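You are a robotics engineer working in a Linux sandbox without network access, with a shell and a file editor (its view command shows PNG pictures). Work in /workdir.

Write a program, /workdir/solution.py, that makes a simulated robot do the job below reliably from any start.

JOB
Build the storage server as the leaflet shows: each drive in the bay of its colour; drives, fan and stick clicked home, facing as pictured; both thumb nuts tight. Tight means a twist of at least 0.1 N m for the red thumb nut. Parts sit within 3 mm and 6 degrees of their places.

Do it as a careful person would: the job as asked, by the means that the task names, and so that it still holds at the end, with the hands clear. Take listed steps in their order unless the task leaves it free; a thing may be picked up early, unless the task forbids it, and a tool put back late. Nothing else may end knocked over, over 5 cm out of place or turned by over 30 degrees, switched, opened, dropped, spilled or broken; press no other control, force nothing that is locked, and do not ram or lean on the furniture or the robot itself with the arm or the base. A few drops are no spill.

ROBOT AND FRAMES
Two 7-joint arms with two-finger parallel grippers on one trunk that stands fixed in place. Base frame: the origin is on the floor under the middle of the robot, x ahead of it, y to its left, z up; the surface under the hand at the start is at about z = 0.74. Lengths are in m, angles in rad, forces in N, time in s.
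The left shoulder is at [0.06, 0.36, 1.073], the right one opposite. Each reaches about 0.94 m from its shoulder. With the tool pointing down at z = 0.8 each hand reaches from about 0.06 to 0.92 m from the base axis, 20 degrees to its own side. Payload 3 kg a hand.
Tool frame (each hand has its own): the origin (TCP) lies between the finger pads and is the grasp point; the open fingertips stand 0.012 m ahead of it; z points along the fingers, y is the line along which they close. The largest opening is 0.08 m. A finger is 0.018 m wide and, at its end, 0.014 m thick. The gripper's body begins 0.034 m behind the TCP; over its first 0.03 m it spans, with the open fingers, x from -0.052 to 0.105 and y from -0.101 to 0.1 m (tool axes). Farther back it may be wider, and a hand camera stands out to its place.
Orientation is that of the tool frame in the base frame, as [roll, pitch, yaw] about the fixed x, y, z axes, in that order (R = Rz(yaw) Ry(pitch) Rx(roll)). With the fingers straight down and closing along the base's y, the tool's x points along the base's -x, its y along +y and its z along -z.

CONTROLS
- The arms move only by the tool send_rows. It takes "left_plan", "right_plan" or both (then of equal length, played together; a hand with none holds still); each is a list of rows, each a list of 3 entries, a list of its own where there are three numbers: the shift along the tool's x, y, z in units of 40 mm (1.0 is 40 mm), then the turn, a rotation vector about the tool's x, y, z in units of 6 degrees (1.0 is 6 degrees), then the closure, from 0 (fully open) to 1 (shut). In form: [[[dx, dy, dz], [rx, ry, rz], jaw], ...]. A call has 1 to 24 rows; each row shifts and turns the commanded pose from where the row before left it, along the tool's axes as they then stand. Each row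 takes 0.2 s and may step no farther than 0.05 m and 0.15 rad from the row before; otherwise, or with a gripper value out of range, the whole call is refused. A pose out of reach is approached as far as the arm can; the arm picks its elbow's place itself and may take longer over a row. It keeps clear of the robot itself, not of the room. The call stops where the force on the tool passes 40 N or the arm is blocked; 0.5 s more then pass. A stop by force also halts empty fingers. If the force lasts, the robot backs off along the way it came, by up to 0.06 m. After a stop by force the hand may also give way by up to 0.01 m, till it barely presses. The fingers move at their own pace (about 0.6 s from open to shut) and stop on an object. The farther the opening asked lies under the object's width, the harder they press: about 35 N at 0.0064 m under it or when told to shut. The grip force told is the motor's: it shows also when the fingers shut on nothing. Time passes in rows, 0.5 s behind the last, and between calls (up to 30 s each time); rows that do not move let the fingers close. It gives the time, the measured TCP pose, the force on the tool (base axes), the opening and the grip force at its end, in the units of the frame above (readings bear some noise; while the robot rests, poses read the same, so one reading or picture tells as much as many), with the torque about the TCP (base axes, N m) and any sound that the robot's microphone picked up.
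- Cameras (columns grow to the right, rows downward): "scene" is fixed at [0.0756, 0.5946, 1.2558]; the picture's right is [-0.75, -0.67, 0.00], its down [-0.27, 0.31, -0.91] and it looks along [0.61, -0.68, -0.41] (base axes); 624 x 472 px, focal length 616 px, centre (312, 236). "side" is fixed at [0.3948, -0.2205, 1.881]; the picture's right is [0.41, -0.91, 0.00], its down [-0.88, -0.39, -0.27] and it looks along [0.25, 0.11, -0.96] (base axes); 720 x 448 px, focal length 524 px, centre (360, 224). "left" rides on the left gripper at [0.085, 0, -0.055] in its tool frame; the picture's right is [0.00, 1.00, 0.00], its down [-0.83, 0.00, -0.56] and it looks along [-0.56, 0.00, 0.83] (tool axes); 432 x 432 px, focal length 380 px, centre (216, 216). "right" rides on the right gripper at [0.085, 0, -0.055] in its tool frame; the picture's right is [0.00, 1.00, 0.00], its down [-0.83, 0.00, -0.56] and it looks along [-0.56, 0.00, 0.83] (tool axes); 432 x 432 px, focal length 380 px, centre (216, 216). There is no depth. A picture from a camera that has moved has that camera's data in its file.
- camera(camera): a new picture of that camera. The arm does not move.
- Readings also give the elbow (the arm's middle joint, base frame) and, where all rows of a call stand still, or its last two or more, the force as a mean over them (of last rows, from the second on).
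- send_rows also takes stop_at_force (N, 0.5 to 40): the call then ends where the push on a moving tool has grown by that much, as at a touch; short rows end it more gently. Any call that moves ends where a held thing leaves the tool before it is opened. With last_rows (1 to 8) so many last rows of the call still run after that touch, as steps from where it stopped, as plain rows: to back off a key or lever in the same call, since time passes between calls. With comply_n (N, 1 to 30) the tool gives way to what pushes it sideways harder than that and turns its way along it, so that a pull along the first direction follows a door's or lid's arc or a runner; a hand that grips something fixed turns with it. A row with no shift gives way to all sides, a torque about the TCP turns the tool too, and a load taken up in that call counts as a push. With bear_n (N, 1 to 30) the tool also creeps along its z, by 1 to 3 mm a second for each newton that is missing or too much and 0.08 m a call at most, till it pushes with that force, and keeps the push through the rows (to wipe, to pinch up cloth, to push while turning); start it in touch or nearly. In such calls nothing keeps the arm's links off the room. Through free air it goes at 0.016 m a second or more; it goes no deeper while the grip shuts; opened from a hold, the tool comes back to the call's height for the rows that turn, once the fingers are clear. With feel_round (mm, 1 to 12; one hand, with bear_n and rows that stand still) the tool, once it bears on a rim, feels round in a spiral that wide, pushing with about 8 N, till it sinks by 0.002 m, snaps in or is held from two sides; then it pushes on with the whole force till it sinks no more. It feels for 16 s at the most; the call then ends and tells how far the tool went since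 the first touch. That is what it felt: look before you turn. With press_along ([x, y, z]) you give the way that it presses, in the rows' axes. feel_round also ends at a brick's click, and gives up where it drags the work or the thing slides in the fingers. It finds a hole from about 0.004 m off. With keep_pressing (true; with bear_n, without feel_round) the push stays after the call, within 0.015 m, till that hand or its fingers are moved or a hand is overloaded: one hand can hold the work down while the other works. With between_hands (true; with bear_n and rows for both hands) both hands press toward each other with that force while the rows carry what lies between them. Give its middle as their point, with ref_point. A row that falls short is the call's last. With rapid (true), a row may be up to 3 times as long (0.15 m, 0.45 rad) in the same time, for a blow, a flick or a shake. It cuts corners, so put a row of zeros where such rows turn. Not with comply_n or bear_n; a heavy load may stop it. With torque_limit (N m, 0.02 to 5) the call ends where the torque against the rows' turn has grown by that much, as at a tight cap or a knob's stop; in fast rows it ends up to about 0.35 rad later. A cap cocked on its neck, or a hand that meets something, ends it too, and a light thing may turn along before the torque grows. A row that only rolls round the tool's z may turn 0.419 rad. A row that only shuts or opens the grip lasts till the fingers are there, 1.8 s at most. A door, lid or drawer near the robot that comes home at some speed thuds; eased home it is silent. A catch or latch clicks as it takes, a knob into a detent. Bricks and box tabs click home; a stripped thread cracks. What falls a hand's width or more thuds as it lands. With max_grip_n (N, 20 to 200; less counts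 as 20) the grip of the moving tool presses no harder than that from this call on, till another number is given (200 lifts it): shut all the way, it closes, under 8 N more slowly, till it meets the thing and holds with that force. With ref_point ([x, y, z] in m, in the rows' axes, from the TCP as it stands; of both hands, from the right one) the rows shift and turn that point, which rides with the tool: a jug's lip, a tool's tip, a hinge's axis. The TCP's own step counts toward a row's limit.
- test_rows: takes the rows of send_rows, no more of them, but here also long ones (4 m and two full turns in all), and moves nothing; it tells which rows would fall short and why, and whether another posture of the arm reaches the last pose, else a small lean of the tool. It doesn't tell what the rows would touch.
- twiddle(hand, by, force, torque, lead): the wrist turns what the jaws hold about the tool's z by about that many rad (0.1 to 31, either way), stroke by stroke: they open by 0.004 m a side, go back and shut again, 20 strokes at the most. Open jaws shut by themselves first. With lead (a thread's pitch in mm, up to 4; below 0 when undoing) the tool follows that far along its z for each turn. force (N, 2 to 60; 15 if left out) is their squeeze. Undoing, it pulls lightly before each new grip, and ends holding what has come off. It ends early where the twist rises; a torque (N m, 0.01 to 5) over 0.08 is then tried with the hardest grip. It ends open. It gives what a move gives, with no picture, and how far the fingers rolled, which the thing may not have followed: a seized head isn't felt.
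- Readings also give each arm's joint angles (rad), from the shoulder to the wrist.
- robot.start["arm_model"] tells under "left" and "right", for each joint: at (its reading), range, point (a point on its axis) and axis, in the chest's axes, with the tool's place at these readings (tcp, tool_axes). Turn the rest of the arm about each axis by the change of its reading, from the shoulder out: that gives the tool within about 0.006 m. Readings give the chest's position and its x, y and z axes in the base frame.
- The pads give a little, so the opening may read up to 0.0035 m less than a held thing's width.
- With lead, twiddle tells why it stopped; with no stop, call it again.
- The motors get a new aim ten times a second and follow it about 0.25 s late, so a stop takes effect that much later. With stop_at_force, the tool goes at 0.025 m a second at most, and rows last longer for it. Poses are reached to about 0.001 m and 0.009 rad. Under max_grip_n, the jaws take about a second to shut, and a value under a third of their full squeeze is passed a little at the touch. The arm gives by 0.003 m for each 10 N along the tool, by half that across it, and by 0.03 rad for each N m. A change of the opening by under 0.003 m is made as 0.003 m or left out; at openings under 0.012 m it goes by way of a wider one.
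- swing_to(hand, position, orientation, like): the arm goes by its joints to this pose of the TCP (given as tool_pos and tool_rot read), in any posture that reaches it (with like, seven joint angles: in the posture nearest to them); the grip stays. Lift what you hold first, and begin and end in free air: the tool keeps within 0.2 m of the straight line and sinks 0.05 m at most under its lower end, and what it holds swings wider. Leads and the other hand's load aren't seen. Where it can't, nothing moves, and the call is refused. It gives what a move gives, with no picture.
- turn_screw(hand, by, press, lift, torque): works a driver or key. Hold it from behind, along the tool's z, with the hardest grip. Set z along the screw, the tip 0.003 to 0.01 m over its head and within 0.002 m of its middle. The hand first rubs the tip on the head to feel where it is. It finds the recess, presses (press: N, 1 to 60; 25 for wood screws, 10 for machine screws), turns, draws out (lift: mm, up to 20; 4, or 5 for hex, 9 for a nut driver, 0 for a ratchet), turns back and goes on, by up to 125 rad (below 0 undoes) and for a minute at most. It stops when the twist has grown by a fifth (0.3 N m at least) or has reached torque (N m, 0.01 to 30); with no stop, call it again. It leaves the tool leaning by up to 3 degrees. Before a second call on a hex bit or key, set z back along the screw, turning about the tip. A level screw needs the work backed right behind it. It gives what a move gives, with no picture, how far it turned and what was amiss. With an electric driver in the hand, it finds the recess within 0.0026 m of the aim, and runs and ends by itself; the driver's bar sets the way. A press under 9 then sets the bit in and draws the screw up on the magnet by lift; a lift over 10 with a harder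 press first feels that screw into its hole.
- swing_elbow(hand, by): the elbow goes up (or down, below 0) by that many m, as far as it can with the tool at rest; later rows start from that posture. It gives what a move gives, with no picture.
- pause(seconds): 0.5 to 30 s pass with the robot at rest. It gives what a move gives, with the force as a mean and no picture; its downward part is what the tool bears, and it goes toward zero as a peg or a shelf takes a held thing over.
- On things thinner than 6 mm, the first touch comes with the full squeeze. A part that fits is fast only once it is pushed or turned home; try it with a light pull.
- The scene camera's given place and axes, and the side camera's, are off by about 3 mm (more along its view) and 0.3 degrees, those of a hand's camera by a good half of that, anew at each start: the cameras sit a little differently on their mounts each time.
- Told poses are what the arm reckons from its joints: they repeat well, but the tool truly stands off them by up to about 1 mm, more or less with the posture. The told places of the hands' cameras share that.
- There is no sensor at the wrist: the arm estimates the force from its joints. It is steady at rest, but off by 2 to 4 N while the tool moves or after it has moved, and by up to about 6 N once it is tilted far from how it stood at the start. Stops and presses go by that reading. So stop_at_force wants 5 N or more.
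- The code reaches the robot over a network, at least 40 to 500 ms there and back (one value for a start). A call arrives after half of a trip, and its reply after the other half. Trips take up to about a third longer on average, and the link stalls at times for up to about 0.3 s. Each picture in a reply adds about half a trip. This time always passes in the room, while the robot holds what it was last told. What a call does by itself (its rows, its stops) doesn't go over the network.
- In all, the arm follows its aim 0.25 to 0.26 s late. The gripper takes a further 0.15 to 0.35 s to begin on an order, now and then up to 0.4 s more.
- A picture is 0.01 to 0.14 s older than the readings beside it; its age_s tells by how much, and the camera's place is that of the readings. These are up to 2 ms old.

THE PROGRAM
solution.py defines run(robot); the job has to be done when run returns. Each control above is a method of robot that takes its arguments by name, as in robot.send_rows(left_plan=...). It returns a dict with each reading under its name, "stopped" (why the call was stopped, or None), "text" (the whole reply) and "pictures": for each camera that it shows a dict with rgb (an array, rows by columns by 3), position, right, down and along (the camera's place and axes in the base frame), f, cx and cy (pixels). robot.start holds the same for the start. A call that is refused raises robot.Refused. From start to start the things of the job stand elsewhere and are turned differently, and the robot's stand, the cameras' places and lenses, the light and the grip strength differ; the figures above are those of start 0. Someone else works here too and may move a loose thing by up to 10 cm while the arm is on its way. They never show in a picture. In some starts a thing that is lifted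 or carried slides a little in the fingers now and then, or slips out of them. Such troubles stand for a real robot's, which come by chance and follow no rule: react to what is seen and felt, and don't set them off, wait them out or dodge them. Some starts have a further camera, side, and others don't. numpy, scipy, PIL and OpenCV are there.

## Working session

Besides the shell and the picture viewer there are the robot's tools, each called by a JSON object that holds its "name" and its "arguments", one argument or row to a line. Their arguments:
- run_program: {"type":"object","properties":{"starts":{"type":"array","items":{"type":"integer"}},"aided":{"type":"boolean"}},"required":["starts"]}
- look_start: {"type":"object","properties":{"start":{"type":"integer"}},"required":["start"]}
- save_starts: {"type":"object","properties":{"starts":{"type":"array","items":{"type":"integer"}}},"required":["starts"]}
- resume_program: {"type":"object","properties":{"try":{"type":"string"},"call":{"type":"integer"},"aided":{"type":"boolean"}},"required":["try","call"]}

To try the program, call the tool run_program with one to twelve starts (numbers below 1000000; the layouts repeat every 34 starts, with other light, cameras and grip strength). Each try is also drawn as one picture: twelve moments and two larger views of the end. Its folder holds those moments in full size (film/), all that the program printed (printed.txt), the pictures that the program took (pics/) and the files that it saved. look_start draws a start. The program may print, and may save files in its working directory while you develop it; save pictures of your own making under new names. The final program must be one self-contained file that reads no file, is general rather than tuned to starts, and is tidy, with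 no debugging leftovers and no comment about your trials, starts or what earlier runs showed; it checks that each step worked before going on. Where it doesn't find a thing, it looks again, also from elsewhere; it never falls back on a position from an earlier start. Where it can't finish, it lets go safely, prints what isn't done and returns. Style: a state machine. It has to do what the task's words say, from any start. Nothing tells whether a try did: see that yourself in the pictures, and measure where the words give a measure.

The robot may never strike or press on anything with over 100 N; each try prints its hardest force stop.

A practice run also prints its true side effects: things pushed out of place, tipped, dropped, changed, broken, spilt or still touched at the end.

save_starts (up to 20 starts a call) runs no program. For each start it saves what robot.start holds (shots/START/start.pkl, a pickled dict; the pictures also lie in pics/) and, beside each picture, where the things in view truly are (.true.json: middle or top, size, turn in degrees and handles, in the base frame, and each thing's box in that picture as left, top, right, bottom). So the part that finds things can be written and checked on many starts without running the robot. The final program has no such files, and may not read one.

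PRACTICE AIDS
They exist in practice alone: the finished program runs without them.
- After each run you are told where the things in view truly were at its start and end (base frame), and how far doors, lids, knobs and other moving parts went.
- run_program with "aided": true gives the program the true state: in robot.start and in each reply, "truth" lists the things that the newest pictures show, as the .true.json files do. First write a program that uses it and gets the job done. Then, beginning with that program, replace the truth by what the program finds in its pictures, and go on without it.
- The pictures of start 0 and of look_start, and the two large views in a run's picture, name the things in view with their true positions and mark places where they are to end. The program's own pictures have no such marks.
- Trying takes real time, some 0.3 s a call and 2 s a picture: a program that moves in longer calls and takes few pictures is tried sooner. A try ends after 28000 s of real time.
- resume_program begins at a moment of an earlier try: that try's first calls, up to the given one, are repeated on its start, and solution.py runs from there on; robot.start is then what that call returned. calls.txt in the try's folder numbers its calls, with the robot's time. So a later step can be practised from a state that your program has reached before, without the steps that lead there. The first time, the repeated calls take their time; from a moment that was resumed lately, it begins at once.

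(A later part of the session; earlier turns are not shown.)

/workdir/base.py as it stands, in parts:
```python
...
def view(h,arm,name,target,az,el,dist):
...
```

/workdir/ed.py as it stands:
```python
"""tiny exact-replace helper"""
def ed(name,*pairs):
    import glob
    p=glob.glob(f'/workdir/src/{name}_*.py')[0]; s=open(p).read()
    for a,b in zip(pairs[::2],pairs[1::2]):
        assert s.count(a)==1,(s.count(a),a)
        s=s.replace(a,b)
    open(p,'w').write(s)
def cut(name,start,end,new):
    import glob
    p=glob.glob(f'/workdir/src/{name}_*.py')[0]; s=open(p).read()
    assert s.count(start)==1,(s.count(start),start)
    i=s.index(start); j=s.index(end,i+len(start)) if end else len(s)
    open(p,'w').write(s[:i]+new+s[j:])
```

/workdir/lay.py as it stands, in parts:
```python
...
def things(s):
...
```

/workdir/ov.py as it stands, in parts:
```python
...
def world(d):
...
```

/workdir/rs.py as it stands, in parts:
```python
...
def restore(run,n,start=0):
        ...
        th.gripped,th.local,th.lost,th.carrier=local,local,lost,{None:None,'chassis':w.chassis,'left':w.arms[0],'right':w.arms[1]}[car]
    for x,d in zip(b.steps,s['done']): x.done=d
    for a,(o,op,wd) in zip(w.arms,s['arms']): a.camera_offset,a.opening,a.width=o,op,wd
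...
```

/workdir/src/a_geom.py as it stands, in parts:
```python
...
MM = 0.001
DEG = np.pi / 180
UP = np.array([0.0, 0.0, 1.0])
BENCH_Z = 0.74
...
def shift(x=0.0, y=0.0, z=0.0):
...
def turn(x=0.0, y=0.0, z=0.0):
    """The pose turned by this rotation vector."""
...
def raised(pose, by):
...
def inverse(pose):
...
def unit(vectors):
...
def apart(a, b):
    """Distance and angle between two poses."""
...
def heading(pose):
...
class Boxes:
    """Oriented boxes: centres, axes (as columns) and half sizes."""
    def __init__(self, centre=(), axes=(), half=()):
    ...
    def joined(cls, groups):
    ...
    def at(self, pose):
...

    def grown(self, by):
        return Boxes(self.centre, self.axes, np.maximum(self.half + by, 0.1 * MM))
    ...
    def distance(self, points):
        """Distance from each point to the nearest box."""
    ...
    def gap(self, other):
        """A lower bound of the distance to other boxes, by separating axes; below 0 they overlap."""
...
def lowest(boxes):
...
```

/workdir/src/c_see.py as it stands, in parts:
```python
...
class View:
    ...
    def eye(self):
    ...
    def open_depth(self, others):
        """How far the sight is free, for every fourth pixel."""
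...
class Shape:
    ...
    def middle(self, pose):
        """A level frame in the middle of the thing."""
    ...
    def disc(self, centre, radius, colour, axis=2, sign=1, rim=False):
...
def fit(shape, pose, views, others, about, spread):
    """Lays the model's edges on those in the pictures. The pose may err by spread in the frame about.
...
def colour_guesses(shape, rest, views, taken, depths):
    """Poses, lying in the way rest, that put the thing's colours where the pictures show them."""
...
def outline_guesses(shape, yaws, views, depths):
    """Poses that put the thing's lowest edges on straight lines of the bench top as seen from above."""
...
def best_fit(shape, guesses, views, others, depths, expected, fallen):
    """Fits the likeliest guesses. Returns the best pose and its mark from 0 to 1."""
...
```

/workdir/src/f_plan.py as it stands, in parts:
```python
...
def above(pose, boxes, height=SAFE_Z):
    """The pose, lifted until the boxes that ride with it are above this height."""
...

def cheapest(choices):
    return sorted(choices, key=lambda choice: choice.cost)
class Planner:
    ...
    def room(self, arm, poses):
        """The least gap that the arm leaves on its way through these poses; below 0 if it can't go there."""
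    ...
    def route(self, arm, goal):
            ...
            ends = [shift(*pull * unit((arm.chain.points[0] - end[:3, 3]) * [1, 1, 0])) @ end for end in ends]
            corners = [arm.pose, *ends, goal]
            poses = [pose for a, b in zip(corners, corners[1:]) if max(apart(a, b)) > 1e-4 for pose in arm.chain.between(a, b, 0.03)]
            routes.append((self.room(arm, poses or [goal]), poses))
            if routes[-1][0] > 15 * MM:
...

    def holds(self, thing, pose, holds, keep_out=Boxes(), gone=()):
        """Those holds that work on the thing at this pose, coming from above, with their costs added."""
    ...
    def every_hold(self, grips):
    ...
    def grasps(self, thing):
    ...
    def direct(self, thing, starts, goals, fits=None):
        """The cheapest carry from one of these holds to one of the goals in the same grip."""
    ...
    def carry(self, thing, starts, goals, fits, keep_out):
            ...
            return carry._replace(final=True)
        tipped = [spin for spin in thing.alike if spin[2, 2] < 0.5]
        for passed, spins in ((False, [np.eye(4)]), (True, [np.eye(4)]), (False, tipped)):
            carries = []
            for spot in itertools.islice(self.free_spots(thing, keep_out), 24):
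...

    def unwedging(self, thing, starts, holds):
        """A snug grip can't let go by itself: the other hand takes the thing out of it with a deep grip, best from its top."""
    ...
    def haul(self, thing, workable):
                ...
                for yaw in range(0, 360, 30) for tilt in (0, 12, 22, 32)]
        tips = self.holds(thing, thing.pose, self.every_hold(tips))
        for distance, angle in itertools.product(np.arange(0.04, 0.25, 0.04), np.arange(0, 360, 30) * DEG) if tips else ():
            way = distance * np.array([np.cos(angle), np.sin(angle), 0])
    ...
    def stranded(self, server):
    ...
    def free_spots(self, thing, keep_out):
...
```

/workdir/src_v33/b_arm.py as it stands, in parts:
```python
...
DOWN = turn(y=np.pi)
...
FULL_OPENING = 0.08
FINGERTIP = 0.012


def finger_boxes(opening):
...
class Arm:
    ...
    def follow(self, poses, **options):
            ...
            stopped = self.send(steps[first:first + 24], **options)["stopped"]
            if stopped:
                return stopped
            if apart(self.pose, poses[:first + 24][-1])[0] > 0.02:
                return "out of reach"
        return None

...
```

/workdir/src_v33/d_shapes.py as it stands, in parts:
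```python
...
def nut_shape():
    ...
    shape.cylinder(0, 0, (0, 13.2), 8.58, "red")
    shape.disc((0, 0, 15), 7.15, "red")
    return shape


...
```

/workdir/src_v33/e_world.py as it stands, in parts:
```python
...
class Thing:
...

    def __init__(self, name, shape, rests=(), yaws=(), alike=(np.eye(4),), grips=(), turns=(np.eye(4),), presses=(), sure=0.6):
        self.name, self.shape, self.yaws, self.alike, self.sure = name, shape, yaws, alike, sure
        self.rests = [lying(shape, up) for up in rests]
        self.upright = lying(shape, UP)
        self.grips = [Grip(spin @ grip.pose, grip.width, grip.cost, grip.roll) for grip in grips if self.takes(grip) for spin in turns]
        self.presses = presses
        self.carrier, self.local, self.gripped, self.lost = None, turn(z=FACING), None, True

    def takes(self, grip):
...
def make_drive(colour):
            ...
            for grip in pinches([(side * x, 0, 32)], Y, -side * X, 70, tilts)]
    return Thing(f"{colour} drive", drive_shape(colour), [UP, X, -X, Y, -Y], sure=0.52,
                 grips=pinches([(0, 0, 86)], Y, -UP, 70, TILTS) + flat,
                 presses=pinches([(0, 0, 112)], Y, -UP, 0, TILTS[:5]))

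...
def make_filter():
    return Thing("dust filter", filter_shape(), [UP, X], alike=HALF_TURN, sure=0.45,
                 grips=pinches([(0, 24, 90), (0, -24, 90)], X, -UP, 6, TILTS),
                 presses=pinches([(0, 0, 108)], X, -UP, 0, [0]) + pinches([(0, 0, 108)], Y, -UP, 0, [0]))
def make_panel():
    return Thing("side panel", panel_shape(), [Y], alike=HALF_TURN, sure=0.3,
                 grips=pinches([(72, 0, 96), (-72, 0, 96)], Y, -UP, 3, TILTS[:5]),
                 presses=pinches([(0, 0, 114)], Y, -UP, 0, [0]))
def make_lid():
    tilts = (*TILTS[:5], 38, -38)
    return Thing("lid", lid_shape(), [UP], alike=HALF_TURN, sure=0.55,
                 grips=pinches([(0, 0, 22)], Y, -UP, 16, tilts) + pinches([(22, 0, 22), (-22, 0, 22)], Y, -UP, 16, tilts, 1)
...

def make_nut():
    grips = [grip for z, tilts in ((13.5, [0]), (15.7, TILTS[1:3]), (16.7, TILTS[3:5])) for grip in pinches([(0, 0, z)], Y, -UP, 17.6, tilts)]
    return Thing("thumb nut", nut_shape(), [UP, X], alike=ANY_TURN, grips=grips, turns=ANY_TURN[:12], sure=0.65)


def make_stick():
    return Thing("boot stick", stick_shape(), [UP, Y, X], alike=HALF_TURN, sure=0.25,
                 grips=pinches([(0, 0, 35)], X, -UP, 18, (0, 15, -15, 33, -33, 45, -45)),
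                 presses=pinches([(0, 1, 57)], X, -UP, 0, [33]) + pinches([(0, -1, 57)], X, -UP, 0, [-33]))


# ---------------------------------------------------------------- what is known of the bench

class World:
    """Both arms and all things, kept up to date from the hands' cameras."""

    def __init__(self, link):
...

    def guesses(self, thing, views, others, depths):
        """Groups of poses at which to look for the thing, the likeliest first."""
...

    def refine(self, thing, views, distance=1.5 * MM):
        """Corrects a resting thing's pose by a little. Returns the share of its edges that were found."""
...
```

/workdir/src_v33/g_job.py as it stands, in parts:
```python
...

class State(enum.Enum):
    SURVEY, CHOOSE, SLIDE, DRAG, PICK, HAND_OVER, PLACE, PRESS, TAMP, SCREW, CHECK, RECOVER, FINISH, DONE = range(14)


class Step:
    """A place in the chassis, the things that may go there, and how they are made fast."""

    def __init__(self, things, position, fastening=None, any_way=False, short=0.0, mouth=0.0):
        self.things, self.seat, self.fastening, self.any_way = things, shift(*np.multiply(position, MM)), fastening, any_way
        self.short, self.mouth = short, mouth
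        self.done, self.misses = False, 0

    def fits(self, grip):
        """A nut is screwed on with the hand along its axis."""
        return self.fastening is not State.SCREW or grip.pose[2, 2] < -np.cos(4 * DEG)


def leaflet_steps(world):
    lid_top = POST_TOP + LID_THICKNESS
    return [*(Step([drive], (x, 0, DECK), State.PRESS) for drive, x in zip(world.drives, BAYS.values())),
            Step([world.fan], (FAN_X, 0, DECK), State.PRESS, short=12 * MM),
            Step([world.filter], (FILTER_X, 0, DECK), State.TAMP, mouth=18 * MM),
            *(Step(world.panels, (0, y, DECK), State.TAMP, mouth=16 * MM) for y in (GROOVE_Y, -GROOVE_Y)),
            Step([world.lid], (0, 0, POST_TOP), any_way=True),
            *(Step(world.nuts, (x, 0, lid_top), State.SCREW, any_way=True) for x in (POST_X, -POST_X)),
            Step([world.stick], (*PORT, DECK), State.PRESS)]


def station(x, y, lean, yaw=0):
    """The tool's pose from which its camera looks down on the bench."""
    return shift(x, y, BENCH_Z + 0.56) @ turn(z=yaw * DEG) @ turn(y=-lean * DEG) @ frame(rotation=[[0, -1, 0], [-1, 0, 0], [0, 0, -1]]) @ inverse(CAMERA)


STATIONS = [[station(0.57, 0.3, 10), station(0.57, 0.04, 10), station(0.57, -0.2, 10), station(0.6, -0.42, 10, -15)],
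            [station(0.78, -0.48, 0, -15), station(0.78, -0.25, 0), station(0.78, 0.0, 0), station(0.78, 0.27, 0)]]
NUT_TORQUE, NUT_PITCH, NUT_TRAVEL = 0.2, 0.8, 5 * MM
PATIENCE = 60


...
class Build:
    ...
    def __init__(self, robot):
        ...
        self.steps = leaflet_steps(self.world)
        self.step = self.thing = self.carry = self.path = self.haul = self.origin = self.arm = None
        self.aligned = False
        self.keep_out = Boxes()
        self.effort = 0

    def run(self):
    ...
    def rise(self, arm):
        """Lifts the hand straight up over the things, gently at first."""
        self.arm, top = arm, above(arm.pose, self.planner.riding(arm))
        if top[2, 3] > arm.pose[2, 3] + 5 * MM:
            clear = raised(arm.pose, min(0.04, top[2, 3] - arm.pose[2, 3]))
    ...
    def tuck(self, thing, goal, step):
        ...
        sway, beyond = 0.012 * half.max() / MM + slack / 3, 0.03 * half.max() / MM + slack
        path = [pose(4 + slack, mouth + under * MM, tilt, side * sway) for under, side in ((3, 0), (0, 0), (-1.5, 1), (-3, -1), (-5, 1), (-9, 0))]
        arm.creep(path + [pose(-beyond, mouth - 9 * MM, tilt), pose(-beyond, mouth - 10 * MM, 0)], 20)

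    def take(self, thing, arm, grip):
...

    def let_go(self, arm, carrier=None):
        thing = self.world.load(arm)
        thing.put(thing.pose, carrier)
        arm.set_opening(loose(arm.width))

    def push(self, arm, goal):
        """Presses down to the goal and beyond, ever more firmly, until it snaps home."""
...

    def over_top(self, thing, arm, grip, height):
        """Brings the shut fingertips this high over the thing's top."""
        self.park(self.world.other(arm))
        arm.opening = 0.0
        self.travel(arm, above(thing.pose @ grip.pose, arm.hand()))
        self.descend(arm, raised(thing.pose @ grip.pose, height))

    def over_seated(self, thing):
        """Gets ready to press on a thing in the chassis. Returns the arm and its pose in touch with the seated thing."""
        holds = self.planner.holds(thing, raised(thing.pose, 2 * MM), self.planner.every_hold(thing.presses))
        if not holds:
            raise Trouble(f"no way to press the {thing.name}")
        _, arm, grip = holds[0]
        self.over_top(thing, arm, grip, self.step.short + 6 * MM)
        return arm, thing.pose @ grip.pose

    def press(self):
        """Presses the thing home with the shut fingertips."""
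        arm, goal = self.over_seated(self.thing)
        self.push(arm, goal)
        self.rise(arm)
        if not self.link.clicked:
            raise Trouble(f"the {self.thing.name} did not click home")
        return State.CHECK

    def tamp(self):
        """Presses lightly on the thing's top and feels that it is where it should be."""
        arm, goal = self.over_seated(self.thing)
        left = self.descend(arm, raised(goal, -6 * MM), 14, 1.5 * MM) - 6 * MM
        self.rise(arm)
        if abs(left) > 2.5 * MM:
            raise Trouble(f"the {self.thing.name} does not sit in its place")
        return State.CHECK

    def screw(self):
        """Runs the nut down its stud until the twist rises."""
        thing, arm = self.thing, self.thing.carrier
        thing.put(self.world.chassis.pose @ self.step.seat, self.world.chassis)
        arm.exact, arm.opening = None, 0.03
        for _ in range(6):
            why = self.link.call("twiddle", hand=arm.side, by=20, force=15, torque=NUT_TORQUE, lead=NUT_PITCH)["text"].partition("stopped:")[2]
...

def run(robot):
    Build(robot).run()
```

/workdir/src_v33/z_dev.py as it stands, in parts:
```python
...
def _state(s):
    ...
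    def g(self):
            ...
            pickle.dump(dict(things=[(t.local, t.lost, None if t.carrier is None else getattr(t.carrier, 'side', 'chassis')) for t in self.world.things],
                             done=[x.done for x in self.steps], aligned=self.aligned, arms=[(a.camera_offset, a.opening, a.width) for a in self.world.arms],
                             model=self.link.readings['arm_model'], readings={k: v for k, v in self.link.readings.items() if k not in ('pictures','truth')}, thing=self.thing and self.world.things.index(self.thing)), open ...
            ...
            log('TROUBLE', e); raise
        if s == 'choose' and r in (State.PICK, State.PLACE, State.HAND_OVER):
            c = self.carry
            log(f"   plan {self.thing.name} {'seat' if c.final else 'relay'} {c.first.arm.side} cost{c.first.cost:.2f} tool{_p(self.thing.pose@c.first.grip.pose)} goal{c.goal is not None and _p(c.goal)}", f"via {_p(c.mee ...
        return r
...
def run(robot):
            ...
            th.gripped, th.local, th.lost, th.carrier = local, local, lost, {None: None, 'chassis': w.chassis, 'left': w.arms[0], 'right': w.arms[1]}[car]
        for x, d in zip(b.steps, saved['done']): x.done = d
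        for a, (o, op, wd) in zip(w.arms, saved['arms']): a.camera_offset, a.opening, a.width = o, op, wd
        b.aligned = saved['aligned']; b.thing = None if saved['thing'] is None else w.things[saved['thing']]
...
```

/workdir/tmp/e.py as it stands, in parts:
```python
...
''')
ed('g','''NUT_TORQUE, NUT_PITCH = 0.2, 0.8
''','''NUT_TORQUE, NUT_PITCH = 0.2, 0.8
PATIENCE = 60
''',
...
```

```bash
cd /workdir && python - <<'E'
from ed import *
ed('d','''    shape.disc((0, 0, 15), 7.15, "red")
''','''    shape.disc((0, 0, 15), 7.15, "red")
    shape.disc((0, 0, 0), 2.6, "any", sign=-1)
''')
ed('e','''    def __init__(self, name, shape, rests=(), yaws=(), alike=(np.eye(4),), grips=(), turns=(np.eye(4),), presses=(), sure=0.6):
        self.name, self.shape, self.yaws, self.alike, self.sure = name, shape, yaws, alike, sure
''','''    def __init__(self, name, shape, rests=(), yaws=(), alike=(np.eye(4),), grips=(), turns=(np.eye(4),), presses=(),
                 sure=0.6, stands=True, small=False):
        self.name, self.shape, self.yaws, self.alike = name, shape, yaws, alike
        self.presses, self.sure, self.stands, self.small = presses, sure, stands, small
''','''        self.presses = presses
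        self.carrier, self.local, self.gripped, self.lost = None, turn(z=FACING), None, True
''','''        self.carrier, self.local, self.gripped, self.origin = None, turn(z=FACING), None, None
        self.lost, self.fallen = True, False
''',
'''    return Thing(f"{colour} drive", drive_shape(colour), [UP, X, -X, Y, -Y], sure=0.52,
                 grips=pinches([(0, 0, 86)], Y, -UP, 70, TILTS) + flat,
''','''    edgewise = [grip for side in (1, -1) for grip in pinches([(0, side * 25, 32)], X, -side * Y, 15, TILTS[:5])]
    return Thing(f"{colour} drive", drive_shape(colour), [UP, X, -X, Y, -Y], sure=0.52,
                 grips=pinches([(0, 0, 86)], Y, -UP, 70, TILTS) + flat + edgewise,
''',
'''alike=HALF_TURN, sure=0.45,
''','''alike=HALF_TURN, sure=0.45, stands=False,
''','''alike=HALF_TURN, sure=0.3,
''','''alike=HALF_TURN, sure=0.3, stands=False,
''','''lid_shape(), [UP], alike=HALF_TURN, sure=0.55,''','''lid_shape(), [UP], yaws=np.arange(0, 180, 3) * DEG, alike=HALF_TURN, sure=0.55,''')
cut('e','def make_nut():','# ---------------------------------------------------------------- what is known','''def make_nut():
    upright = [grip for z, tilts in ((13.5, [0]), (15.7, TILTS[1:3]), (16.7, TILTS[3:5])) for grip in pinches([(0, 0, z)], Y, -UP, 17.6, tilts)]
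    slanted = [grip for side in (1, -1) for z, tilts in ((15.7, (45, 63)), (7.5, [90]), (-0.7, (135, 153)))
               for grip in pinches([(side * 7.6, 0, z)], Y, -UP, 17.6, np.multiply(side, tilts))]
    return Thing("thumb nut", nut_shape(), [UP, X, -UP], alike=ANY_TURN, sure=0.65, small=True,
                 grips=upright + slanted, turns=ANY_TURN[:12])


def make_stick():
    flat = [grip for side in (1, -1) for grip in pinches([(0, side * 11.6, 35)], X, -UP, 18, (-side * 45, -side * 50), 1)]
    return Thing("boot stick", stick_shape(), [UP, Y, X], alike=HALF_TURN, sure=0.25, stands=False, small=True,
                 grips=pinches([(0, 0, 35)], X, -UP, 18, (0, 15, -15, 33, -33, 45, -45)) + flat,
                 presses=pinches([(0, 1, 57)], X, -UP, 0, [33]) + pinches([(0, -1, 57)], X, -UP, 0, [-33]))


''')
cut('e','    def guesses(self','    def refine(self','''    def guesses(self, thing, views, depths):
        """Groups of poses at which to look for the thing. The first is where it is expected."""
        expected = [thing.pose] if not thing.lost else [thing.origin] if thing.fallen else []
        yield [self.supported(thing, pose) for pose in expected]
        taken = Boxes.joined(rival.solid for rival in self.known([thing, *self.fixtures])).grown(4 * MM)

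        def vacant(poses):
            return [pose for pose in poses if taken.distance([thing.shape.middle(pose)[:3, 3]])[0] > 0]

        if thing in self.panels and not self.panel_rack.lost:
            yield vacant(self.panel_slots())
        levels = [0] + [top - BENCH_Z for _, top in self.plates(thing) if thing.fallen and top > BENCH_Z + 0.01]
        for level, rest in itertools.product(levels, thing.rests if thing.shape.colour != "any" else ()):
            poses = colour_guesses(thing.shape, raised(rest, level), views, taken, depths)
            yield vacant(self.supported(thing, pose) for pose in poses if abs(self.footing(thing, pose)) < 7 * MM)
        if len(thing.yaws):
            yield vacant(outline_guesses(thing.shape, thing.yaws, views, depths))

    def panel_slots(self):
        return [self.panel_rack.pose @ shift(0, y * MM, PLATE) for y in PANEL_SLOTS]

    def plates(self, thing):
        """The flat parts on which this thing could lie, each with the height of its top."""
        bases = [base for base in self.known([thing]) if base in (self.rack, self.panel_rack, self.chassis, self.lid)]
        plates = [base.solid.part(0) for base in bases if thing not in self.fixtures]
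        return [(plate, plate.centre[0, 2] + plate.half[0, 2]) for plate in plates]

    def footing(self, thing, pose):
        """How far the thing has to rise to rest on the bench or on the plates under it."""
        corners = thing.shape.solid.at(pose).corners().reshape(-1, 3)
        feet = corners + (corners.mean(0) - corners) * [0.3, 0.3, 0]
        floor = np.full(len(feet), BENCH_Z + PLATE * (self.rack.lost and thing in (*self.drives, self.filter, self.stick)))
        for plate, top in self.plates(thing):
            over = (plate.distance(feet * [1, 1, 0] + plate.centre * UP) == 0) & (feet[:, 2] > top - 7 * MM)
            floor = np.maximum(floor, top * over)
        return (floor - feet[:, 2]).max()

    def supported(self, thing, pose, views=()):
        """The pose, set on what is under it if it is nearly there: along the line of sight, or else upright."""
        if thing is self.bench:
            return raised(pose, BENCH_Z - pose[2, 3])
        rise = self.footing(thing, pose)
        way = unit(views[0].eye - thing.shape.middle(pose)[:3, 3]) if len(views) == 1 else UP
        return shift(*rise * way / max(way[2], 0.5)) @ pose if abs(rise) < 7 * MM else pose

    def locate(self, thing, views):
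        """Finds the thing in the pictures, where it was or anywhere else. Returns whether it did.

        The first good match counts, or the best of all for a thing that has fallen."""
        others = self.opaques(thing)
        depths = [view.open_depth(others) for view in views]
        pose, mark = None, thing.sure
        for rank, guesses in enumerate(self.guesses(thing, views, depths)):
            match = best_fit(thing.shape, guesses, views, others, depths, rank == 0, thing.fallen)
            pose, mark = match if match[1] > mark else (pose, mark)
            if pose is not None and not thing.fallen:
                break
        if pose is None:
            thing.lost = True
            return False
        if thing is not self.chassis:
            pose = self.supported(thing, pose, views)
        if thing in self.panels and not self.panel_rack.lost:
            self.refine(self.panel_rack, views)
            pose = next((slot for slot in self.panel_slots() if apart(slot, pose)[0] < 0.025), pose)
        if thing in self.nuts and pose[2, 2] > 0.9:
            pose = pose @ turn(z=heading(thing.pose) - heading(pose))
        likes = sorted((pose @ spin for spin in thing.alike), key=lambda like: apart(like, thing.pose)[1])
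        thing.put(max(likes, key=lambda like: blade_match(like, views, others)) if thing is self.fan else likes[0])
        return True

''')
ed('a','''    def grown(self, by):''','''    def part(self, index):
        return Boxes(self.centre[index], self.axes[index], self.half[index])

    def grown(self, by):''')
ed('f','''    def holds(self, thing, pose, holds''','''    def low_route(self, arm, goal):
        """Poses that lead straight to the goal, no higher than the things on the way demand. None if the arm can't go so."""
        riding, obstacles = self.riding(arm), self.world.solids(self.world.load(arm))
        line = [raised(pose, -pose[2, 3]) for pose in (arm.pose, *arm.chain.between(arm.pose, goal, 0.015))]
        levels = np.arange(min(arm.pose[2, 3], goal[2, 3]), SAFE_Z + 0.1, 5 * MM)
        heights = [next((z for z in levels if riding.at(raised(pose, z)).gap(obstacles) > 5 * MM), levels[-1]) for pose in line]
        heights = np.r_[arm.pose[2, 3], np.maximum(heights[:-1], heights[1:]), goal[2, 3]]
        heights = np.minimum(np.maximum.accumulate(heights), np.maximum.accumulate(heights[::-1])[::-1])[1:-1]
        poses = joining(arm, [arm.pose, *(raised(end, z) for *ends, z in zip(line, line[1:], heights) for end in ends), goal])
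        return poses if poses and self.room(arm, poses) > 2 * MM else None

    def holds(self, thing, pose, holds''',
'''            corners = [arm.pose, *ends, goal]
            poses = [pose for a, b in zip(corners, corners[1:]) if max(apart(a, b)) > 1e-4 for pose in arm.chain.between(a, b, 0.03)]
''','''            poses = joining(arm, [arm.pose, *ends, goal])
''',
'''def cheapest(choices):''','''def joining(arm, corners):
    """Poses that lead the arm from corner to corner."""
    return [pose for a, b in zip(corners, corners[1:]) if max(apart(a, b)) > 1e-4 for pose in arm.chain.between(a, b, 0.03)]


def cheapest(choices):''',
'''        tipped = [spin for spin in thing.alike if spin[2, 2] < 0.5]
        for passed, spins in ((False, [np.eye(4)]), (True, [np.eye(4)]), (False, tipped)):
''','''        if thing in self.world.nuts and all(start.grip.pose[2, 2] > -0.75 for start in starts):
            return self.righting(thing, starts, keep_out)
        tipped = [spin for spin in thing.alike if spin[2, 2] < 0.5]
        for spins, passed in itertools.product(([np.eye(4)], tipped) if thing.stands else (), (False, True)):
''',
'''    def unwedging(self''','''    def righting(self, nut, starts, keep_out):
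        """Sets a fallen nut down with the hand leaning the other way, so that it tips upright or, from its head, onto its side."""
        trials = [(start, turn(y=tilt * DEG) @ DOWN @ inverse(start.grip.pose)) for start in starts for tilt in (-27, -15, 0, 27, 45, 51)]
        spots = list(itertools.islice(self.free_spots(nut, keep_out), 5))
        for start, pose in sorted(trials, key=lambda trial: 0.01 * trial[0].cost - trial[1][2, 2]):
            hand = start.arm.hand(start.grip.release).at(pose @ start.grip.pose)
            height = BENCH_Z - min(lowest(nut.shape.solid.at(pose)), lowest(hand) - MM)
            for spot in spots if pose[2, 2] > 0.85 or abs(pose[2, 2]) < 0.4 else ():
                carry = self.direct(nut, [start], [shift(*spot[:2], height) @ turn(z=yaw * DEG) @ pose for yaw in range(0, 360, 30)])
                if carry:
                    return carry
        return None

    def unwedging(self''',
'''        tips = self.holds(thing, thing.pose, self.every_hold(tips))
''','''        tips = self.holds(thing, thing.pose, self.every_hold(tips)) if solid.gap(obstacles) > -3 * MM else []
''')
E
cat tplan.py tp.sh
```

```text
"""offline planner test on true layouts"""
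from dev import *
import lay
class R:
    class Refused(Exception): pass
def setup(s):
    r=R(); r.start=load(f'shots/{s}/start.pkl'); b=Build(r); w=b.world; T=lay.things(s)
    g=lambda n:[t for t in T if t['name']==n]
    o=np.array(g('blue taped drive')[0]['centre'])[:2]-[0.61,0.208]
    F=turn(z=FACING); at=lambda x,y,z=0:shift(x+o[0],y+o[1],BENCH_Z+z)@F
    w.bench.put(at(0.511,-0.1)); w.rack.put(at(0.61,0.1845)); w.panel_rack.put(at(0.61,-0.37))
    for p,y in zip(w.panels,PANEL_SLOTS): p.put(w.panel_rack.pose@shift(0,y*MM,PLATE))
    def fromtruth(th,t,rest): th.put(shift(*t['centre'][:2])@turn(z=t['yaw']*DEG)@rest)
    fromtruth(w.chassis,g('server chassis')[0],w.chassis.rests[0]); fromtruth(w.lid,g('server lid')[0],w.lid.rests[0])
    for d,c in zip(w.drives,BAYS): fromtruth(d,g(c+' taped drive')[0],d.rests[0])
    fromtruth(w.filter,g('dust filter')[0],w.filter.rests[0]); fromtruth(w.stick,g('purple boot stick')[0],w.stick.rests[0])
    for n,t in zip(w.nuts,g('red thumb nut')): fromtruth(n,t,n.rests[0])
    t=g('server fan')[0]; fromtruth(w.fan,t,w.fan.rests[int(t['tilt']<45)]); w.fan.put(raised(w.fan.pose,t['centre'][2]-w.fan.shape.middle(w.fan.pose)[2,3]+0.0005))
    x=max([0.845+o[0]]+[th.solid.corners()[...,0].max()+0.02 for th in (w.chassis,w.fan,*w.nuts) if -0.3<th.pose[1,3]-o[1]<0.2])
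    w.leaflet.put(shift(x,-0.04+o[1],BENCH_Z)@F)
    return b
def desc(h,pose):
    t=pose@h.grip.pose
    return f"{h.arm.side[0]}{np.arccos(-t[2,2])/DEG:.0f}{'v' if t[2,0]<-0.1 else ''}{'!%.1f'%h.cost if h.cost>2.5 else ''}"
if __name__=='__main__':
  for s in map(int,sys.argv[1:]):
    b=setup(s); w=b.world; out=f'{s}: '; t0=time.time()
    try:
      for k in range(30):
        st=b.choose()
        if st is State.FINISH: break
        if st is State.SLIDE:
            h,poses=b.planner.slide_hold(b.path); out+=f'slide {desc(h,poses[0])} {len(poses)}/{len(b.path)} |'; w.chassis.put(poses[-1]); continue
        if st is State.DRAG:
            h,way=b.haul; b.thing.put(shift(*way)@b.thing.pose); out+=f'drag {b.thing.name} {desc(h,b.thing.pose)} {way.round(2)}|'; continue
        c=b.carry; th=b.thing
        if th.carrier is None: out+=f"{th.name.split()[0][:4]} {desc(c.first,th.pose)}"
        if c.second:
            out+=f">{c.second.arm.side[0]}"; th.carrier,th.local=c.second.arm,inverse(c.second.grip.pose); c.second.arm.width=c.second.grip.width; continue
        if th.carrier: out+=f" {desc(c.first,c.goal)}"
        out+=('' if c.final else f" R({c.goal[0,3]:.2f},{c.goal[1,3]:.2f})")+'|'
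        th.put(raised(c.goal,-b.step.short if c.final else 0),w.chassis if c.final else None)
        if c.final: b.step.done=True
    except Trouble as e: out+=f' TROUBLE {e}'
    print(out,f'{time.time()-t0:.0f}s',flush=True)
export OMP_NUM_THREADS=1 OPENBLAS_NUM_THREADS=1
python tplan.py $(seq 0 2 33) > tmp/p0.txt 2>&1 & python tplan.py $(seq 1 2 33) > tmp/p1.txt 2>&1; wait; cat tmp/p0.txt tmp/p1.txt | sort -n | sed 's/|blue/|b/;s/|gree/|g/;s/|yell/|y/;s/|red/|r/;s/thum/nut/g;s/TROUBLE/!!/'
```

```bash
cd /workdir && python - <<'E'
from ed import *
cut('g','class State(','def station(','''class State(enum.Enum):
    (SURVEY, CHOOSE, SLIDE, DRAG, PICK, HAND_OVER, CARRY, SET_DOWN, INSERT, REGRIP,
     PRESS, TAMP, SCREW, CHECK, RECOVER, FINISH, DONE) = range(17)


class Step:
    """A place in the chassis, the things that may go there, and how they are made fast.

    The hand lets go short of the place where it would touch a neighbour. Over that goal lies the mouth of a slot
    that the thing is tucked into, and the thing may stand proud by so much before it is made fast. All are in mm."""

    def __init__(self, things, position, fastening, proud, any_way=False, short=0.0, mouth=0.0):
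        self.things, self.seat, self.fastening, self.any_way = things, shift(*np.multiply(position, MM)), fastening, any_way
        self.proud, self.short, self.mouth = proud * MM, short * MM, mouth * MM
        self.felt, self.done, self.misses, self.pushes = False, False, 0, 0

    def fits(self, grip):
        """A nut is screwed on with the hand along its axis."""
        return self.fastening is not State.SCREW or grip.pose[2, 2] < -np.cos(4 * DEG)


def leaflet_steps(world):
    lid_top = POST_TOP + LID_THICKNESS
    return [*(Step([drive], (x, 0, DECK), State.PRESS, 18) for drive, x in zip(world.drives, BAYS.values())),
            Step([world.fan], (FAN_X, 0, DECK), State.PRESS, 0, short=12, mouth=4),
            Step([world.filter], (FILTER_X, 0, DECK), State.TAMP, 12, mouth=18),
            *(Step(world.panels, (0, y, DECK), State.TAMP, 10, mouth=16) for y in (GROOVE_Y, -GROOVE_Y)),
            Step([world.lid], (0, 0, POST_TOP), None, 3, any_way=True),
            *(Step(world.nuts, (x, 0, lid_top), State.SCREW, 6.6, any_way=True) for x in (POST_X, -POST_X)),
            Step([world.stick], (*PORT, DECK), State.PRESS, 5)]


''')
ed('g','''NUT_TORQUE, NUT_PITCH, NUT_TRAVEL = 0.2, 0.8, 5 * MM
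PATIENCE = 60
''','''NUT_TORQUE, NUT_PITCH = 0.2, 0.8
PATIENCE = 80
''','''        self.step = self.thing = self.carry = self.path = self.haul = self.origin = self.arm = None
        self.aligned = False
        self.keep_out = Boxes()
        self.effort = 0
''','''        self.step = self.thing = self.plan = self.tool = None
        self.aligned = False
        self.keep_out = Boxes()
        self.effort = self.surveys = 0
''',
'''        self.arm, top = arm, above(arm.pose, self.planner.riding(arm))
''','''        top = above(arm.pose, self.planner.riding(arm))
''','''            if stopped:
                raise Trouble(f"the {arm.side} hand could not rise: {stopped}")
''','''            if stopped and stopped != OUT_OF_REACH:
                raise Trouble(f"the {arm.side} hand could not rise: {stopped}")
''',
'''        path = [pose(4 + slack, mouth + under * MM, tilt, side * sway) for under, side in ((3, 0), (0, 0), (-1.5, 1), (-3, -1), (-5, 1), (-9, 0))]
        arm.creep(path + [pose(-beyond, mouth - 9 * MM, tilt), pose(-beyond, mouth - 10 * MM, 0)], 20)
''','''        path = [pose(4 + slack, mouth + under * MM, tilt, side * sway) for under, side in ((3, 0), (0, 0), (-1.5, 1), (-3, -1), (-5, 1), (-9, 0))]
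        arm.creep(path + [pose(-beyond, mouth - 9 * MM, tilt), pose(-beyond, max(mouth - 10 * MM, 0), 0)], 20)
''')
ed('b','''                return "out of reach"
''','''                return OUT_OF_REACH
''','''FINGERTIP = 0.012
''','''FINGERTIP = 0.012
OUT_OF_REACH = "out of reach"
''')
cut('g','    def push(self, arm, goal):','def run(robot):','''    def over_top(self, thing, arm, grip, height):
        """Brings the shut fingertips this high over the thing's top."""
        self.park(self.world.other(arm))
        arm.opening = 0.0
        self.travel(arm, above(thing.pose @ grip.pose, arm.hand()))
        self.descend(arm, raised(thing.pose @ grip.pose, height))

    def over_seated(self, thing):
        """Gets ready to press on a thing in the chassis. Returns the arm and its pose in touch with the seated thing."""
        self.step.pushes += 1
        holds = self.planner.holds(thing, raised(thing.pose, 2 * MM), self.planner.every_hold(thing.presses))
        if not holds:
            raise Trouble(f"no way to press the {thing.name}")
        _, arm, grip = holds[0]
        self.over_top(thing, arm, grip, self.step.short + 6 * MM)
        return arm, thing.pose @ grip.pose

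    def seat(self, thing):
        """Takes the thing to be in the place of this step, whichever way round it was put there."""
        seats = [self.world.chassis.pose @ self.step.seat @ spin for spin in thing.alike]
        thing.put(min(seats, key=lambda seat: sum(apart(seat, thing.pose))), self.world.chassis)

    def arrange(self, thing, step):
        """Plans how the thing gets to the step's place or, with no step, out of the way. Returns the state that begins it."""
        planner, arm = self.planner, thing.carrier
        self.thing, self.step = thing, step
        goals = [thing.origin] if self.effort > PATIENCE else []
        if step:
            spins = thing.alike if step.any_way or thing.fallen and thing is self.world.stick else thing.alike[:1]
            goals = [raised(self.world.chassis.pose @ step.seat @ spin, step.short) for spin in spins]

        def carry(starts):
            return planner.carry(thing, starts, goals, step and step.fits, self.keep_out)

        self.plan = carry([Hold(0.0, arm, Grip(inverse(thing.local), arm.width))] if arm else planner.grasps(thing))
        if self.plan:
            return State.PICK if not arm else State.HAND_OVER if self.plan.second else State.CARRY
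        if arm:
            raise Trouble(f"no way to move the {thing.name}")
        self.plan = planner.haul(thing, carry)
        return State.DRAG

    # ------------------------------------------------------------ states

    def survey(self):
        """Looks over the bench, and again from other places while something is missing."""
        world, views = self.world, []
        aside = (0, 0.05, -0.05)[self.surveys % 3]
        self.surveys += 1
        for stations in STATIONS:
            for pose in stations:
                arm = world.arms[int(pose[1, 3] < -0.1)]
                self.park(world.other(arm))
                arm.opening = 0.05 if arm.camera_offset is None else FULL_OPENING
                self.travel(arm, shift(0, aside, -abs(aside)) @ pose)
                views.append(world.picture(arm))
            missing = [thing.name for thing in world.things if thing.lost and not world.locate(thing, views)]
            if not missing:
                return State.CHOOSE
        raise Trouble(f"not found: {', '.join(missing)}")

    def choose(self):
        """Decides what is to be moved next."""
        world, planner = self.world, self.planner
        if any(map(world.load, world.arms)):
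            return self.arrange(self.thing, self.step if self.effort <= PATIENCE else None)
        if self.effort > PATIENCE:
            return State.FINISH
        if any(thing.lost for thing in world.things):
            return State.SURVEY
        distance, angle = apart(world.chassis.pose, planner.stand())
        if not self.aligned and distance < 15 * MM and angle < 5 * DEG:
            self.aligned, self.effort = True, 0
        if not self.aligned:
            self.plan, blockers, swept = planner.slide_path()
            self.keep_out = Boxes.joined([SERVER.at(planner.stand()), swept])
            return self.arrange(blockers[0], None) if blockers else State.SLIDE
        self.keep_out = SERVER.at(world.chassis.pose)
        for nut in () if world.lid.carrier else planner.stranded(self.keep_out):
            with contextlib.suppress(Trouble):
                return self.arrange(nut, None)
        step = next((step for step in self.steps if not step.done), None)
        if step is None:
            return State.FINISH
        seat = world.chassis.pose @ step.seat
        return self.arrange(min((thing for thing in step.things if thing.carrier is None), key=lambda thing: apart(thing.pose, seat)[0]), step)

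    def drag(self):
        """Slides a thing that can't be gripped where it lies to a better place, under the shut fingertips."""
        (_, arm, grip), way = self.plan
        self.over_top(self.thing, arm, grip, 6 * MM)
        self.descend(arm, raised(arm.pose, -0.014), 6, 1.5 * MM)
        pressing = raised(arm.pose, -3 * MM)
        arm.follow([pressing, *arm.chain.between(pressing, shift(*way) @ pressing, 5 * MM)], stop_at_force=25)
        self.rise(arm)
        self.world.locate(self.thing, [self.world.picture(arm)])
        return State.CHOOSE

    def slide(self):
        """Slides the chassis toward its stand, holding it by a bay and taking some of its weight."""
        chassis = self.world.chassis
        (_, arm, grip), poses = self.planner.slide_hold(self.plan)
        if self.reach_for(chassis, arm, grip):
            steps = [inverse(a @ grip.pose) @ b @ grip.pose for a, b in zip(poses, poses[1:])]
            stopped = arm.follow(list(itertools.accumulate(steps, np.matmul, initial=raised(arm.pose, 4 * MM))))
            self.let_go(arm)
            self.rise(arm)
            self.world.locate(chassis, [self.world.picture(arm)])
            if stopped:
                raise Trouble(f"the chassis stuck: {stopped}")
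        return State.CHOOSE

    def pick(self):
        """Takes the thing and tries it with a light pull. One that holds fast in its place is home already."""
        thing, step, (_, arm, grip) = self.thing, self.step, self.plan.first
        if not self.reach_for(thing, arm, grip):
            return State.CHOOSE
        thing.origin, start = thing.pose, arm.pose
        in_place = step and apart(thing.pose, self.world.chassis.pose @ step.seat)[0] < 6 * MM
        fast = arm.creep([raised(start, 12 * MM)], 9 if in_place else 25)
        self.feel_load(arm)
        if fast:
            self.descend(arm, start)
            self.let_go(arm)
            if not in_place:
                raise Trouble(f"the {thing.name} is stuck")
            step.felt = True
            self.seat(thing)
        if fast or not thing.small:
            self.rise(arm)
            self.feel_load(arm)
        return State.CHECK if fast else State.HAND_OVER if self.plan.second else State.CARRY

    def hand_over(self):
        world, thing = self.world, self.thing
        giver, (_, taker, grip) = thing.carrier, self.plan.second
        self.rise(giver)
        self.travel(giver, self.plan.meeting @ inverse(thing.local))
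        world.gauge(thing, [world.picture(giver)])
        taker.opening = min(grip.width + 12 * MM, FULL_OPENING)
        self.travel(taker, thing.pose @ grip.pose @ shift(z=-0.06))
        view = world.picture(taker)
        seen, _ = fit(thing.shape, thing.pose, [view], Boxes(), thing.shape.middle(thing.pose), [2 * MM] * 3 + [1 * DEG] * 3)
        if taker.follow(taker.chain.between(taker.pose, seen @ grip.pose @ shift(z=-0.04), 0.012)
                        + [seen @ grip.pose @ shift(z=z) for z in np.linspace(-0.04, 0, 5)], stop_at_force=8):
            raise Trouble("the hands met at the handover")
        thing.put(seen, giver)
        self.take(thing, taker, grip)
        giver.set_opening(loose(giver.width))
        giver.follow([giver.pose @ shift(z=-back) for back in np.r_[np.arange(0.003, 0.025, 0.003), 0.04, 0.06, 0.08]])
        self.feel_load(taker)
        world.gauge(thing, [world.picture(taker)])
        self.park(giver)
        return State.CHOOSE

    def carry(self):
        """Brings the thing just over its goal and measures both. Small things, which would roll away if they fell, go low."""
        world, thing, step = self.world, self.thing, self.plan.final and self.step
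        arm, chassis, goal = thing.carrier, world.chassis, self.plan.goal
        seat, planned, entry = inverse(chassis.pose) @ goal, goal @ inverse(thing.local), self.planner.entry(thing, goal)
        self.park(world.other(arm))
        low = thing.small and lowest(thing.solid) < SAFE_Z - 0.01 and self.planner.low_route(arm, raised(planned, entry))
        if not low:
            self.rise(arm)
            self.travel(arm, above(planned, self.planner.riding(arm)))
        elif arm.follow(low, stop_at_force=12):
            self.feel_load(arm)
            raise Trouble(f"the {arm.side} hand met something on its way")
        for near in (True,) if low else (False, True):
            views = [world.picture(arm)]
            self.feel_load(arm)
            world.gauge(thing, views)
            if step and thing is not world.lid:
                world.refine(chassis, views)
                goal = chassis.pose @ seat
            self.tool = goal @ inverse(thing.local)
            if moved(planned, self.tool):
                self.rise(arm)
                return State.CHOOSE
            if not near and self.descend(arm, raised(self.tool, entry)) > 3 * MM:
                return self.missed()
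        return State.INSERT if step else State.SET_DOWN

    def missed(self):
        """The held thing met something too early."""
        if self.step:
            self.step.misses += 1
            if self.thing in self.world.panels:
                return State.REGRIP
        raise Trouble(f"the {self.thing.name} did not reach its place")

    def set_down(self):
        arm = self.thing.carrier
        self.descend(arm, raised(self.tool, -3 * MM), 9, 2 * MM)
        self.let_go(arm)
        self.rise(arm)
        self.world.locate(self.thing, [self.world.picture(arm)])
        return State.CHOOSE

    def insert(self):
        """Lowers the thing into its place, feeling for the opening if it has to."""
        thing, step, arm, tool = self.thing, self.step, self.thing.carrier, self.tool
        self.link.clicked, step.pushes = False, 0
        if step.mouth:
            self.tuck(thing, tool @ thing.local, step)
        left = self.descend(arm, raised(tool, -3 * MM), 9, 2 * MM) - 3 * MM
        if left > step.proud and not step.mouth:
            arm.send([np.eye(4)] * 2, bear_n=8, feel_round=5, press_along=(-UP @ arm.pose[:3, :3]).tolist())
            self.feel_load(arm)
            left = arm.pose[2, 3] - tool[2, 3]
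        if left > step.proud:
            return self.missed()
        if step.fastening is State.SCREW:
            return State.SCREW
        if step.fastening is State.PRESS and not step.short and not self.link.clicked:
            self.descend(arm, raised(tool, -10 * MM), 34, 1 * MM)
        step.felt = self.link.clicked if step.fastening is State.PRESS else step.fastening is None
        self.let_go(arm)
        self.seat(thing)
        self.rise(arm)
        return State.CHECK if step.felt else step.fastening

    def regrip(self):
        """Stands a panel, which may have slid in the fingers unseen, on the deck beside its groove and takes it anew."""
        thing, arm, grip = self.thing, self.thing.carrier, self.plan.first.grip
        self.effort += 5
        self.rise(arm)
        stand = self.plan.goal @ shift(y=9 * MM * np.sign(self.step.seat[1, 3]))
        self.descend(arm, raised(stand @ grip.pose, 0.03))
        self.descend(arm, raised(stand @ grip.pose, -4 * MM), 14, 2 * MM)
        self.let_go(arm)
        thing.put(stand)
        self.descend(arm, stand @ grip.pose)
        self.take(thing, arm, grip)
        self.rise(arm)
        return State.CHOOSE

    def press(self):
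        """Presses the thing down with the shut fingertips, ever more firmly, until it snaps home."""
        arm, goal = self.over_seated(self.thing)
        for force, pace in ((34, 1 * MM), (40, 2 * MM)):
            if not self.link.clicked:
                self.descend(arm, raised(goal, -16 * MM), force, pace)
        self.step.felt = self.link.clicked
        self.rise(arm)
        return State.CHECK

    def tamp(self):
        """Presses lightly on the thing's top and feels that it is where it should be."""
        arm, goal = self.over_seated(self.thing)
        self.step.felt = abs(self.descend(arm, raised(goal, -6 * MM), 14, 1.5 * MM) - 6 * MM) < 2.5 * MM
        self.rise(arm)
        return State.CHECK

    def screw(self):
        """Runs the nut down its stud until the twist rises."""
        arm = self.thing.carrier
        self.seat(self.thing)
        arm.exact, arm.opening = None, 0.03
        for _ in range(6):
            why = self.link.call("twiddle", hand=arm.side, by=20, force=15, torque=NUT_TORQUE, lead=NUT_PITCH)["text"].partition("stopped:")[2]
            if why:
                break
        self.step.felt = "torque asked" in why
        self.rise(arm)
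        return State.CHECK

    def check(self):
        """The step is done if the thing was felt to go home and isn't seen elsewhere. Else it is pressed again, or counts as loose."""
        world, thing, step = self.world, self.thing, self.step
        seat, arm = thing.pose, min(world.arms, key=lambda arm: apart(arm.pose, thing.pose)[0])
        thing.fallen, thing.origin = not step.felt, seat
        seen = thing not in world.panels and world.locate(thing, [world.picture(arm)])
        in_place = not seen or apart(seat, thing.pose)[0] < step.short + 9 * MM and thing.pose[2, 2] > np.cos(7 * DEG)
        if in_place and (step.felt or step.fastening in (State.PRESS, State.TAMP) and step.pushes < 2):
            thing.put(seat, world.chassis)
            if not step.felt:
                return step.fastening
            step.done, self.effort = True, 0
            return State.CHOOSE
        thing.carrier, thing.local, step.felt = None, thing.pose, False
        raise Trouble(f"the {thing.name} is not home")

    def recover(self):
        """Frees the hands. A thing that slipped out has to be found again."""
        world = self.world
        for arm in world.arms:
            load = world.load(arm)
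            if load and (arm.empty or load is world.chassis):
                self.let_go(arm)
                load.lost, load.fallen = True, load is not world.chassis
            self.rise(arm)
        return State.CHECK if self.step and not self.step.done and self.thing.carrier is world.chassis else State.CHOOSE

    def finish(self):
        """Sets down whatever is still held, clears the hands and tells what is left undone."""
        for arm in self.world.arms:
            with contextlib.suppress(Trouble):
                if self.world.load(arm):
                    self.descend(arm, raised(arm.pose, BENCH_Z - lowest(self.planner.riding(arm).at(arm.pose))))
                    self.let_go(arm)
                self.rise(arm)
                self.park(arm)
        undone = [step.things[0].name for step in self.steps if not step.done]
        print(f"Not done: {', '.join(undone)}" if undone else "The server is built.")
        return State.DONE


''')
ed('g','''    def let_go(self, arm, carrier=None):
        thing = self.world.load(arm)
        thing.put(thing.pose, carrier)
''','''    def let_go(self, arm):
        thing = self.world.load(arm)
        thing.put(thing.pose)
''')
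ed('z','''        if s == 'choose' and r in (State.PICK, State.PLACE, State.HAND_OVER):
            c = self.carry
''','''        if s == 'choose' and r in (State.PICK, State.CARRY, State.HAND_OVER):
            c = self.plan
''','''                             done=[x.done''','''                             fallen=[(t.fallen, t.origin) for t in self.world.things], done=[x.done''',
'''        for x, d in zip(b.steps, saved['done']): x.done = d
''','''        for th, f in zip(w.things, saved.get('fallen', ())): th.fallen, th.origin = f
        for x, d in zip(b.steps, saved['done']): x.done = d
''')
E
sed -i 's/b\.path/b.plan/g; s/b\.haul/b.plan/; s/c=b\.carry/c=b.plan/' tplan.py
python - <<'E'
import re
s=open('/workdir/rs.py').read()
s=s.replace("    for x,d in zip(b.steps","    for th,f in zip(w.things,s.get('fallen',())): th.fallen,th.origin=f\n    for x,d in zip(b.steps")
open('/workdir/rs.py','w').write(s)
E
cd /workdir; python mk.py; python tplan.py 25 0
```

```text
2022 lines
25: fan r0>l l0 R(0.69,0.35)|thum l0 R(0.60,0.36)|thum r0 R(0.64,-0.56)|slide r15 8/23 |slide r0 16/16 |blue l0|gree l0|yell l0|red l0|fan l15|dust l0|side r0|side r0|lid r0!3.5|thum r0|thum l0|boot l33| 16s
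0: slide r0 80/80 |blue l30|gree r15|yell l0|red l0|fan l0>r>l l15|dust l0|side r0|side r0|lid r0|thum r0|thum l0|boot l33| 10s
```

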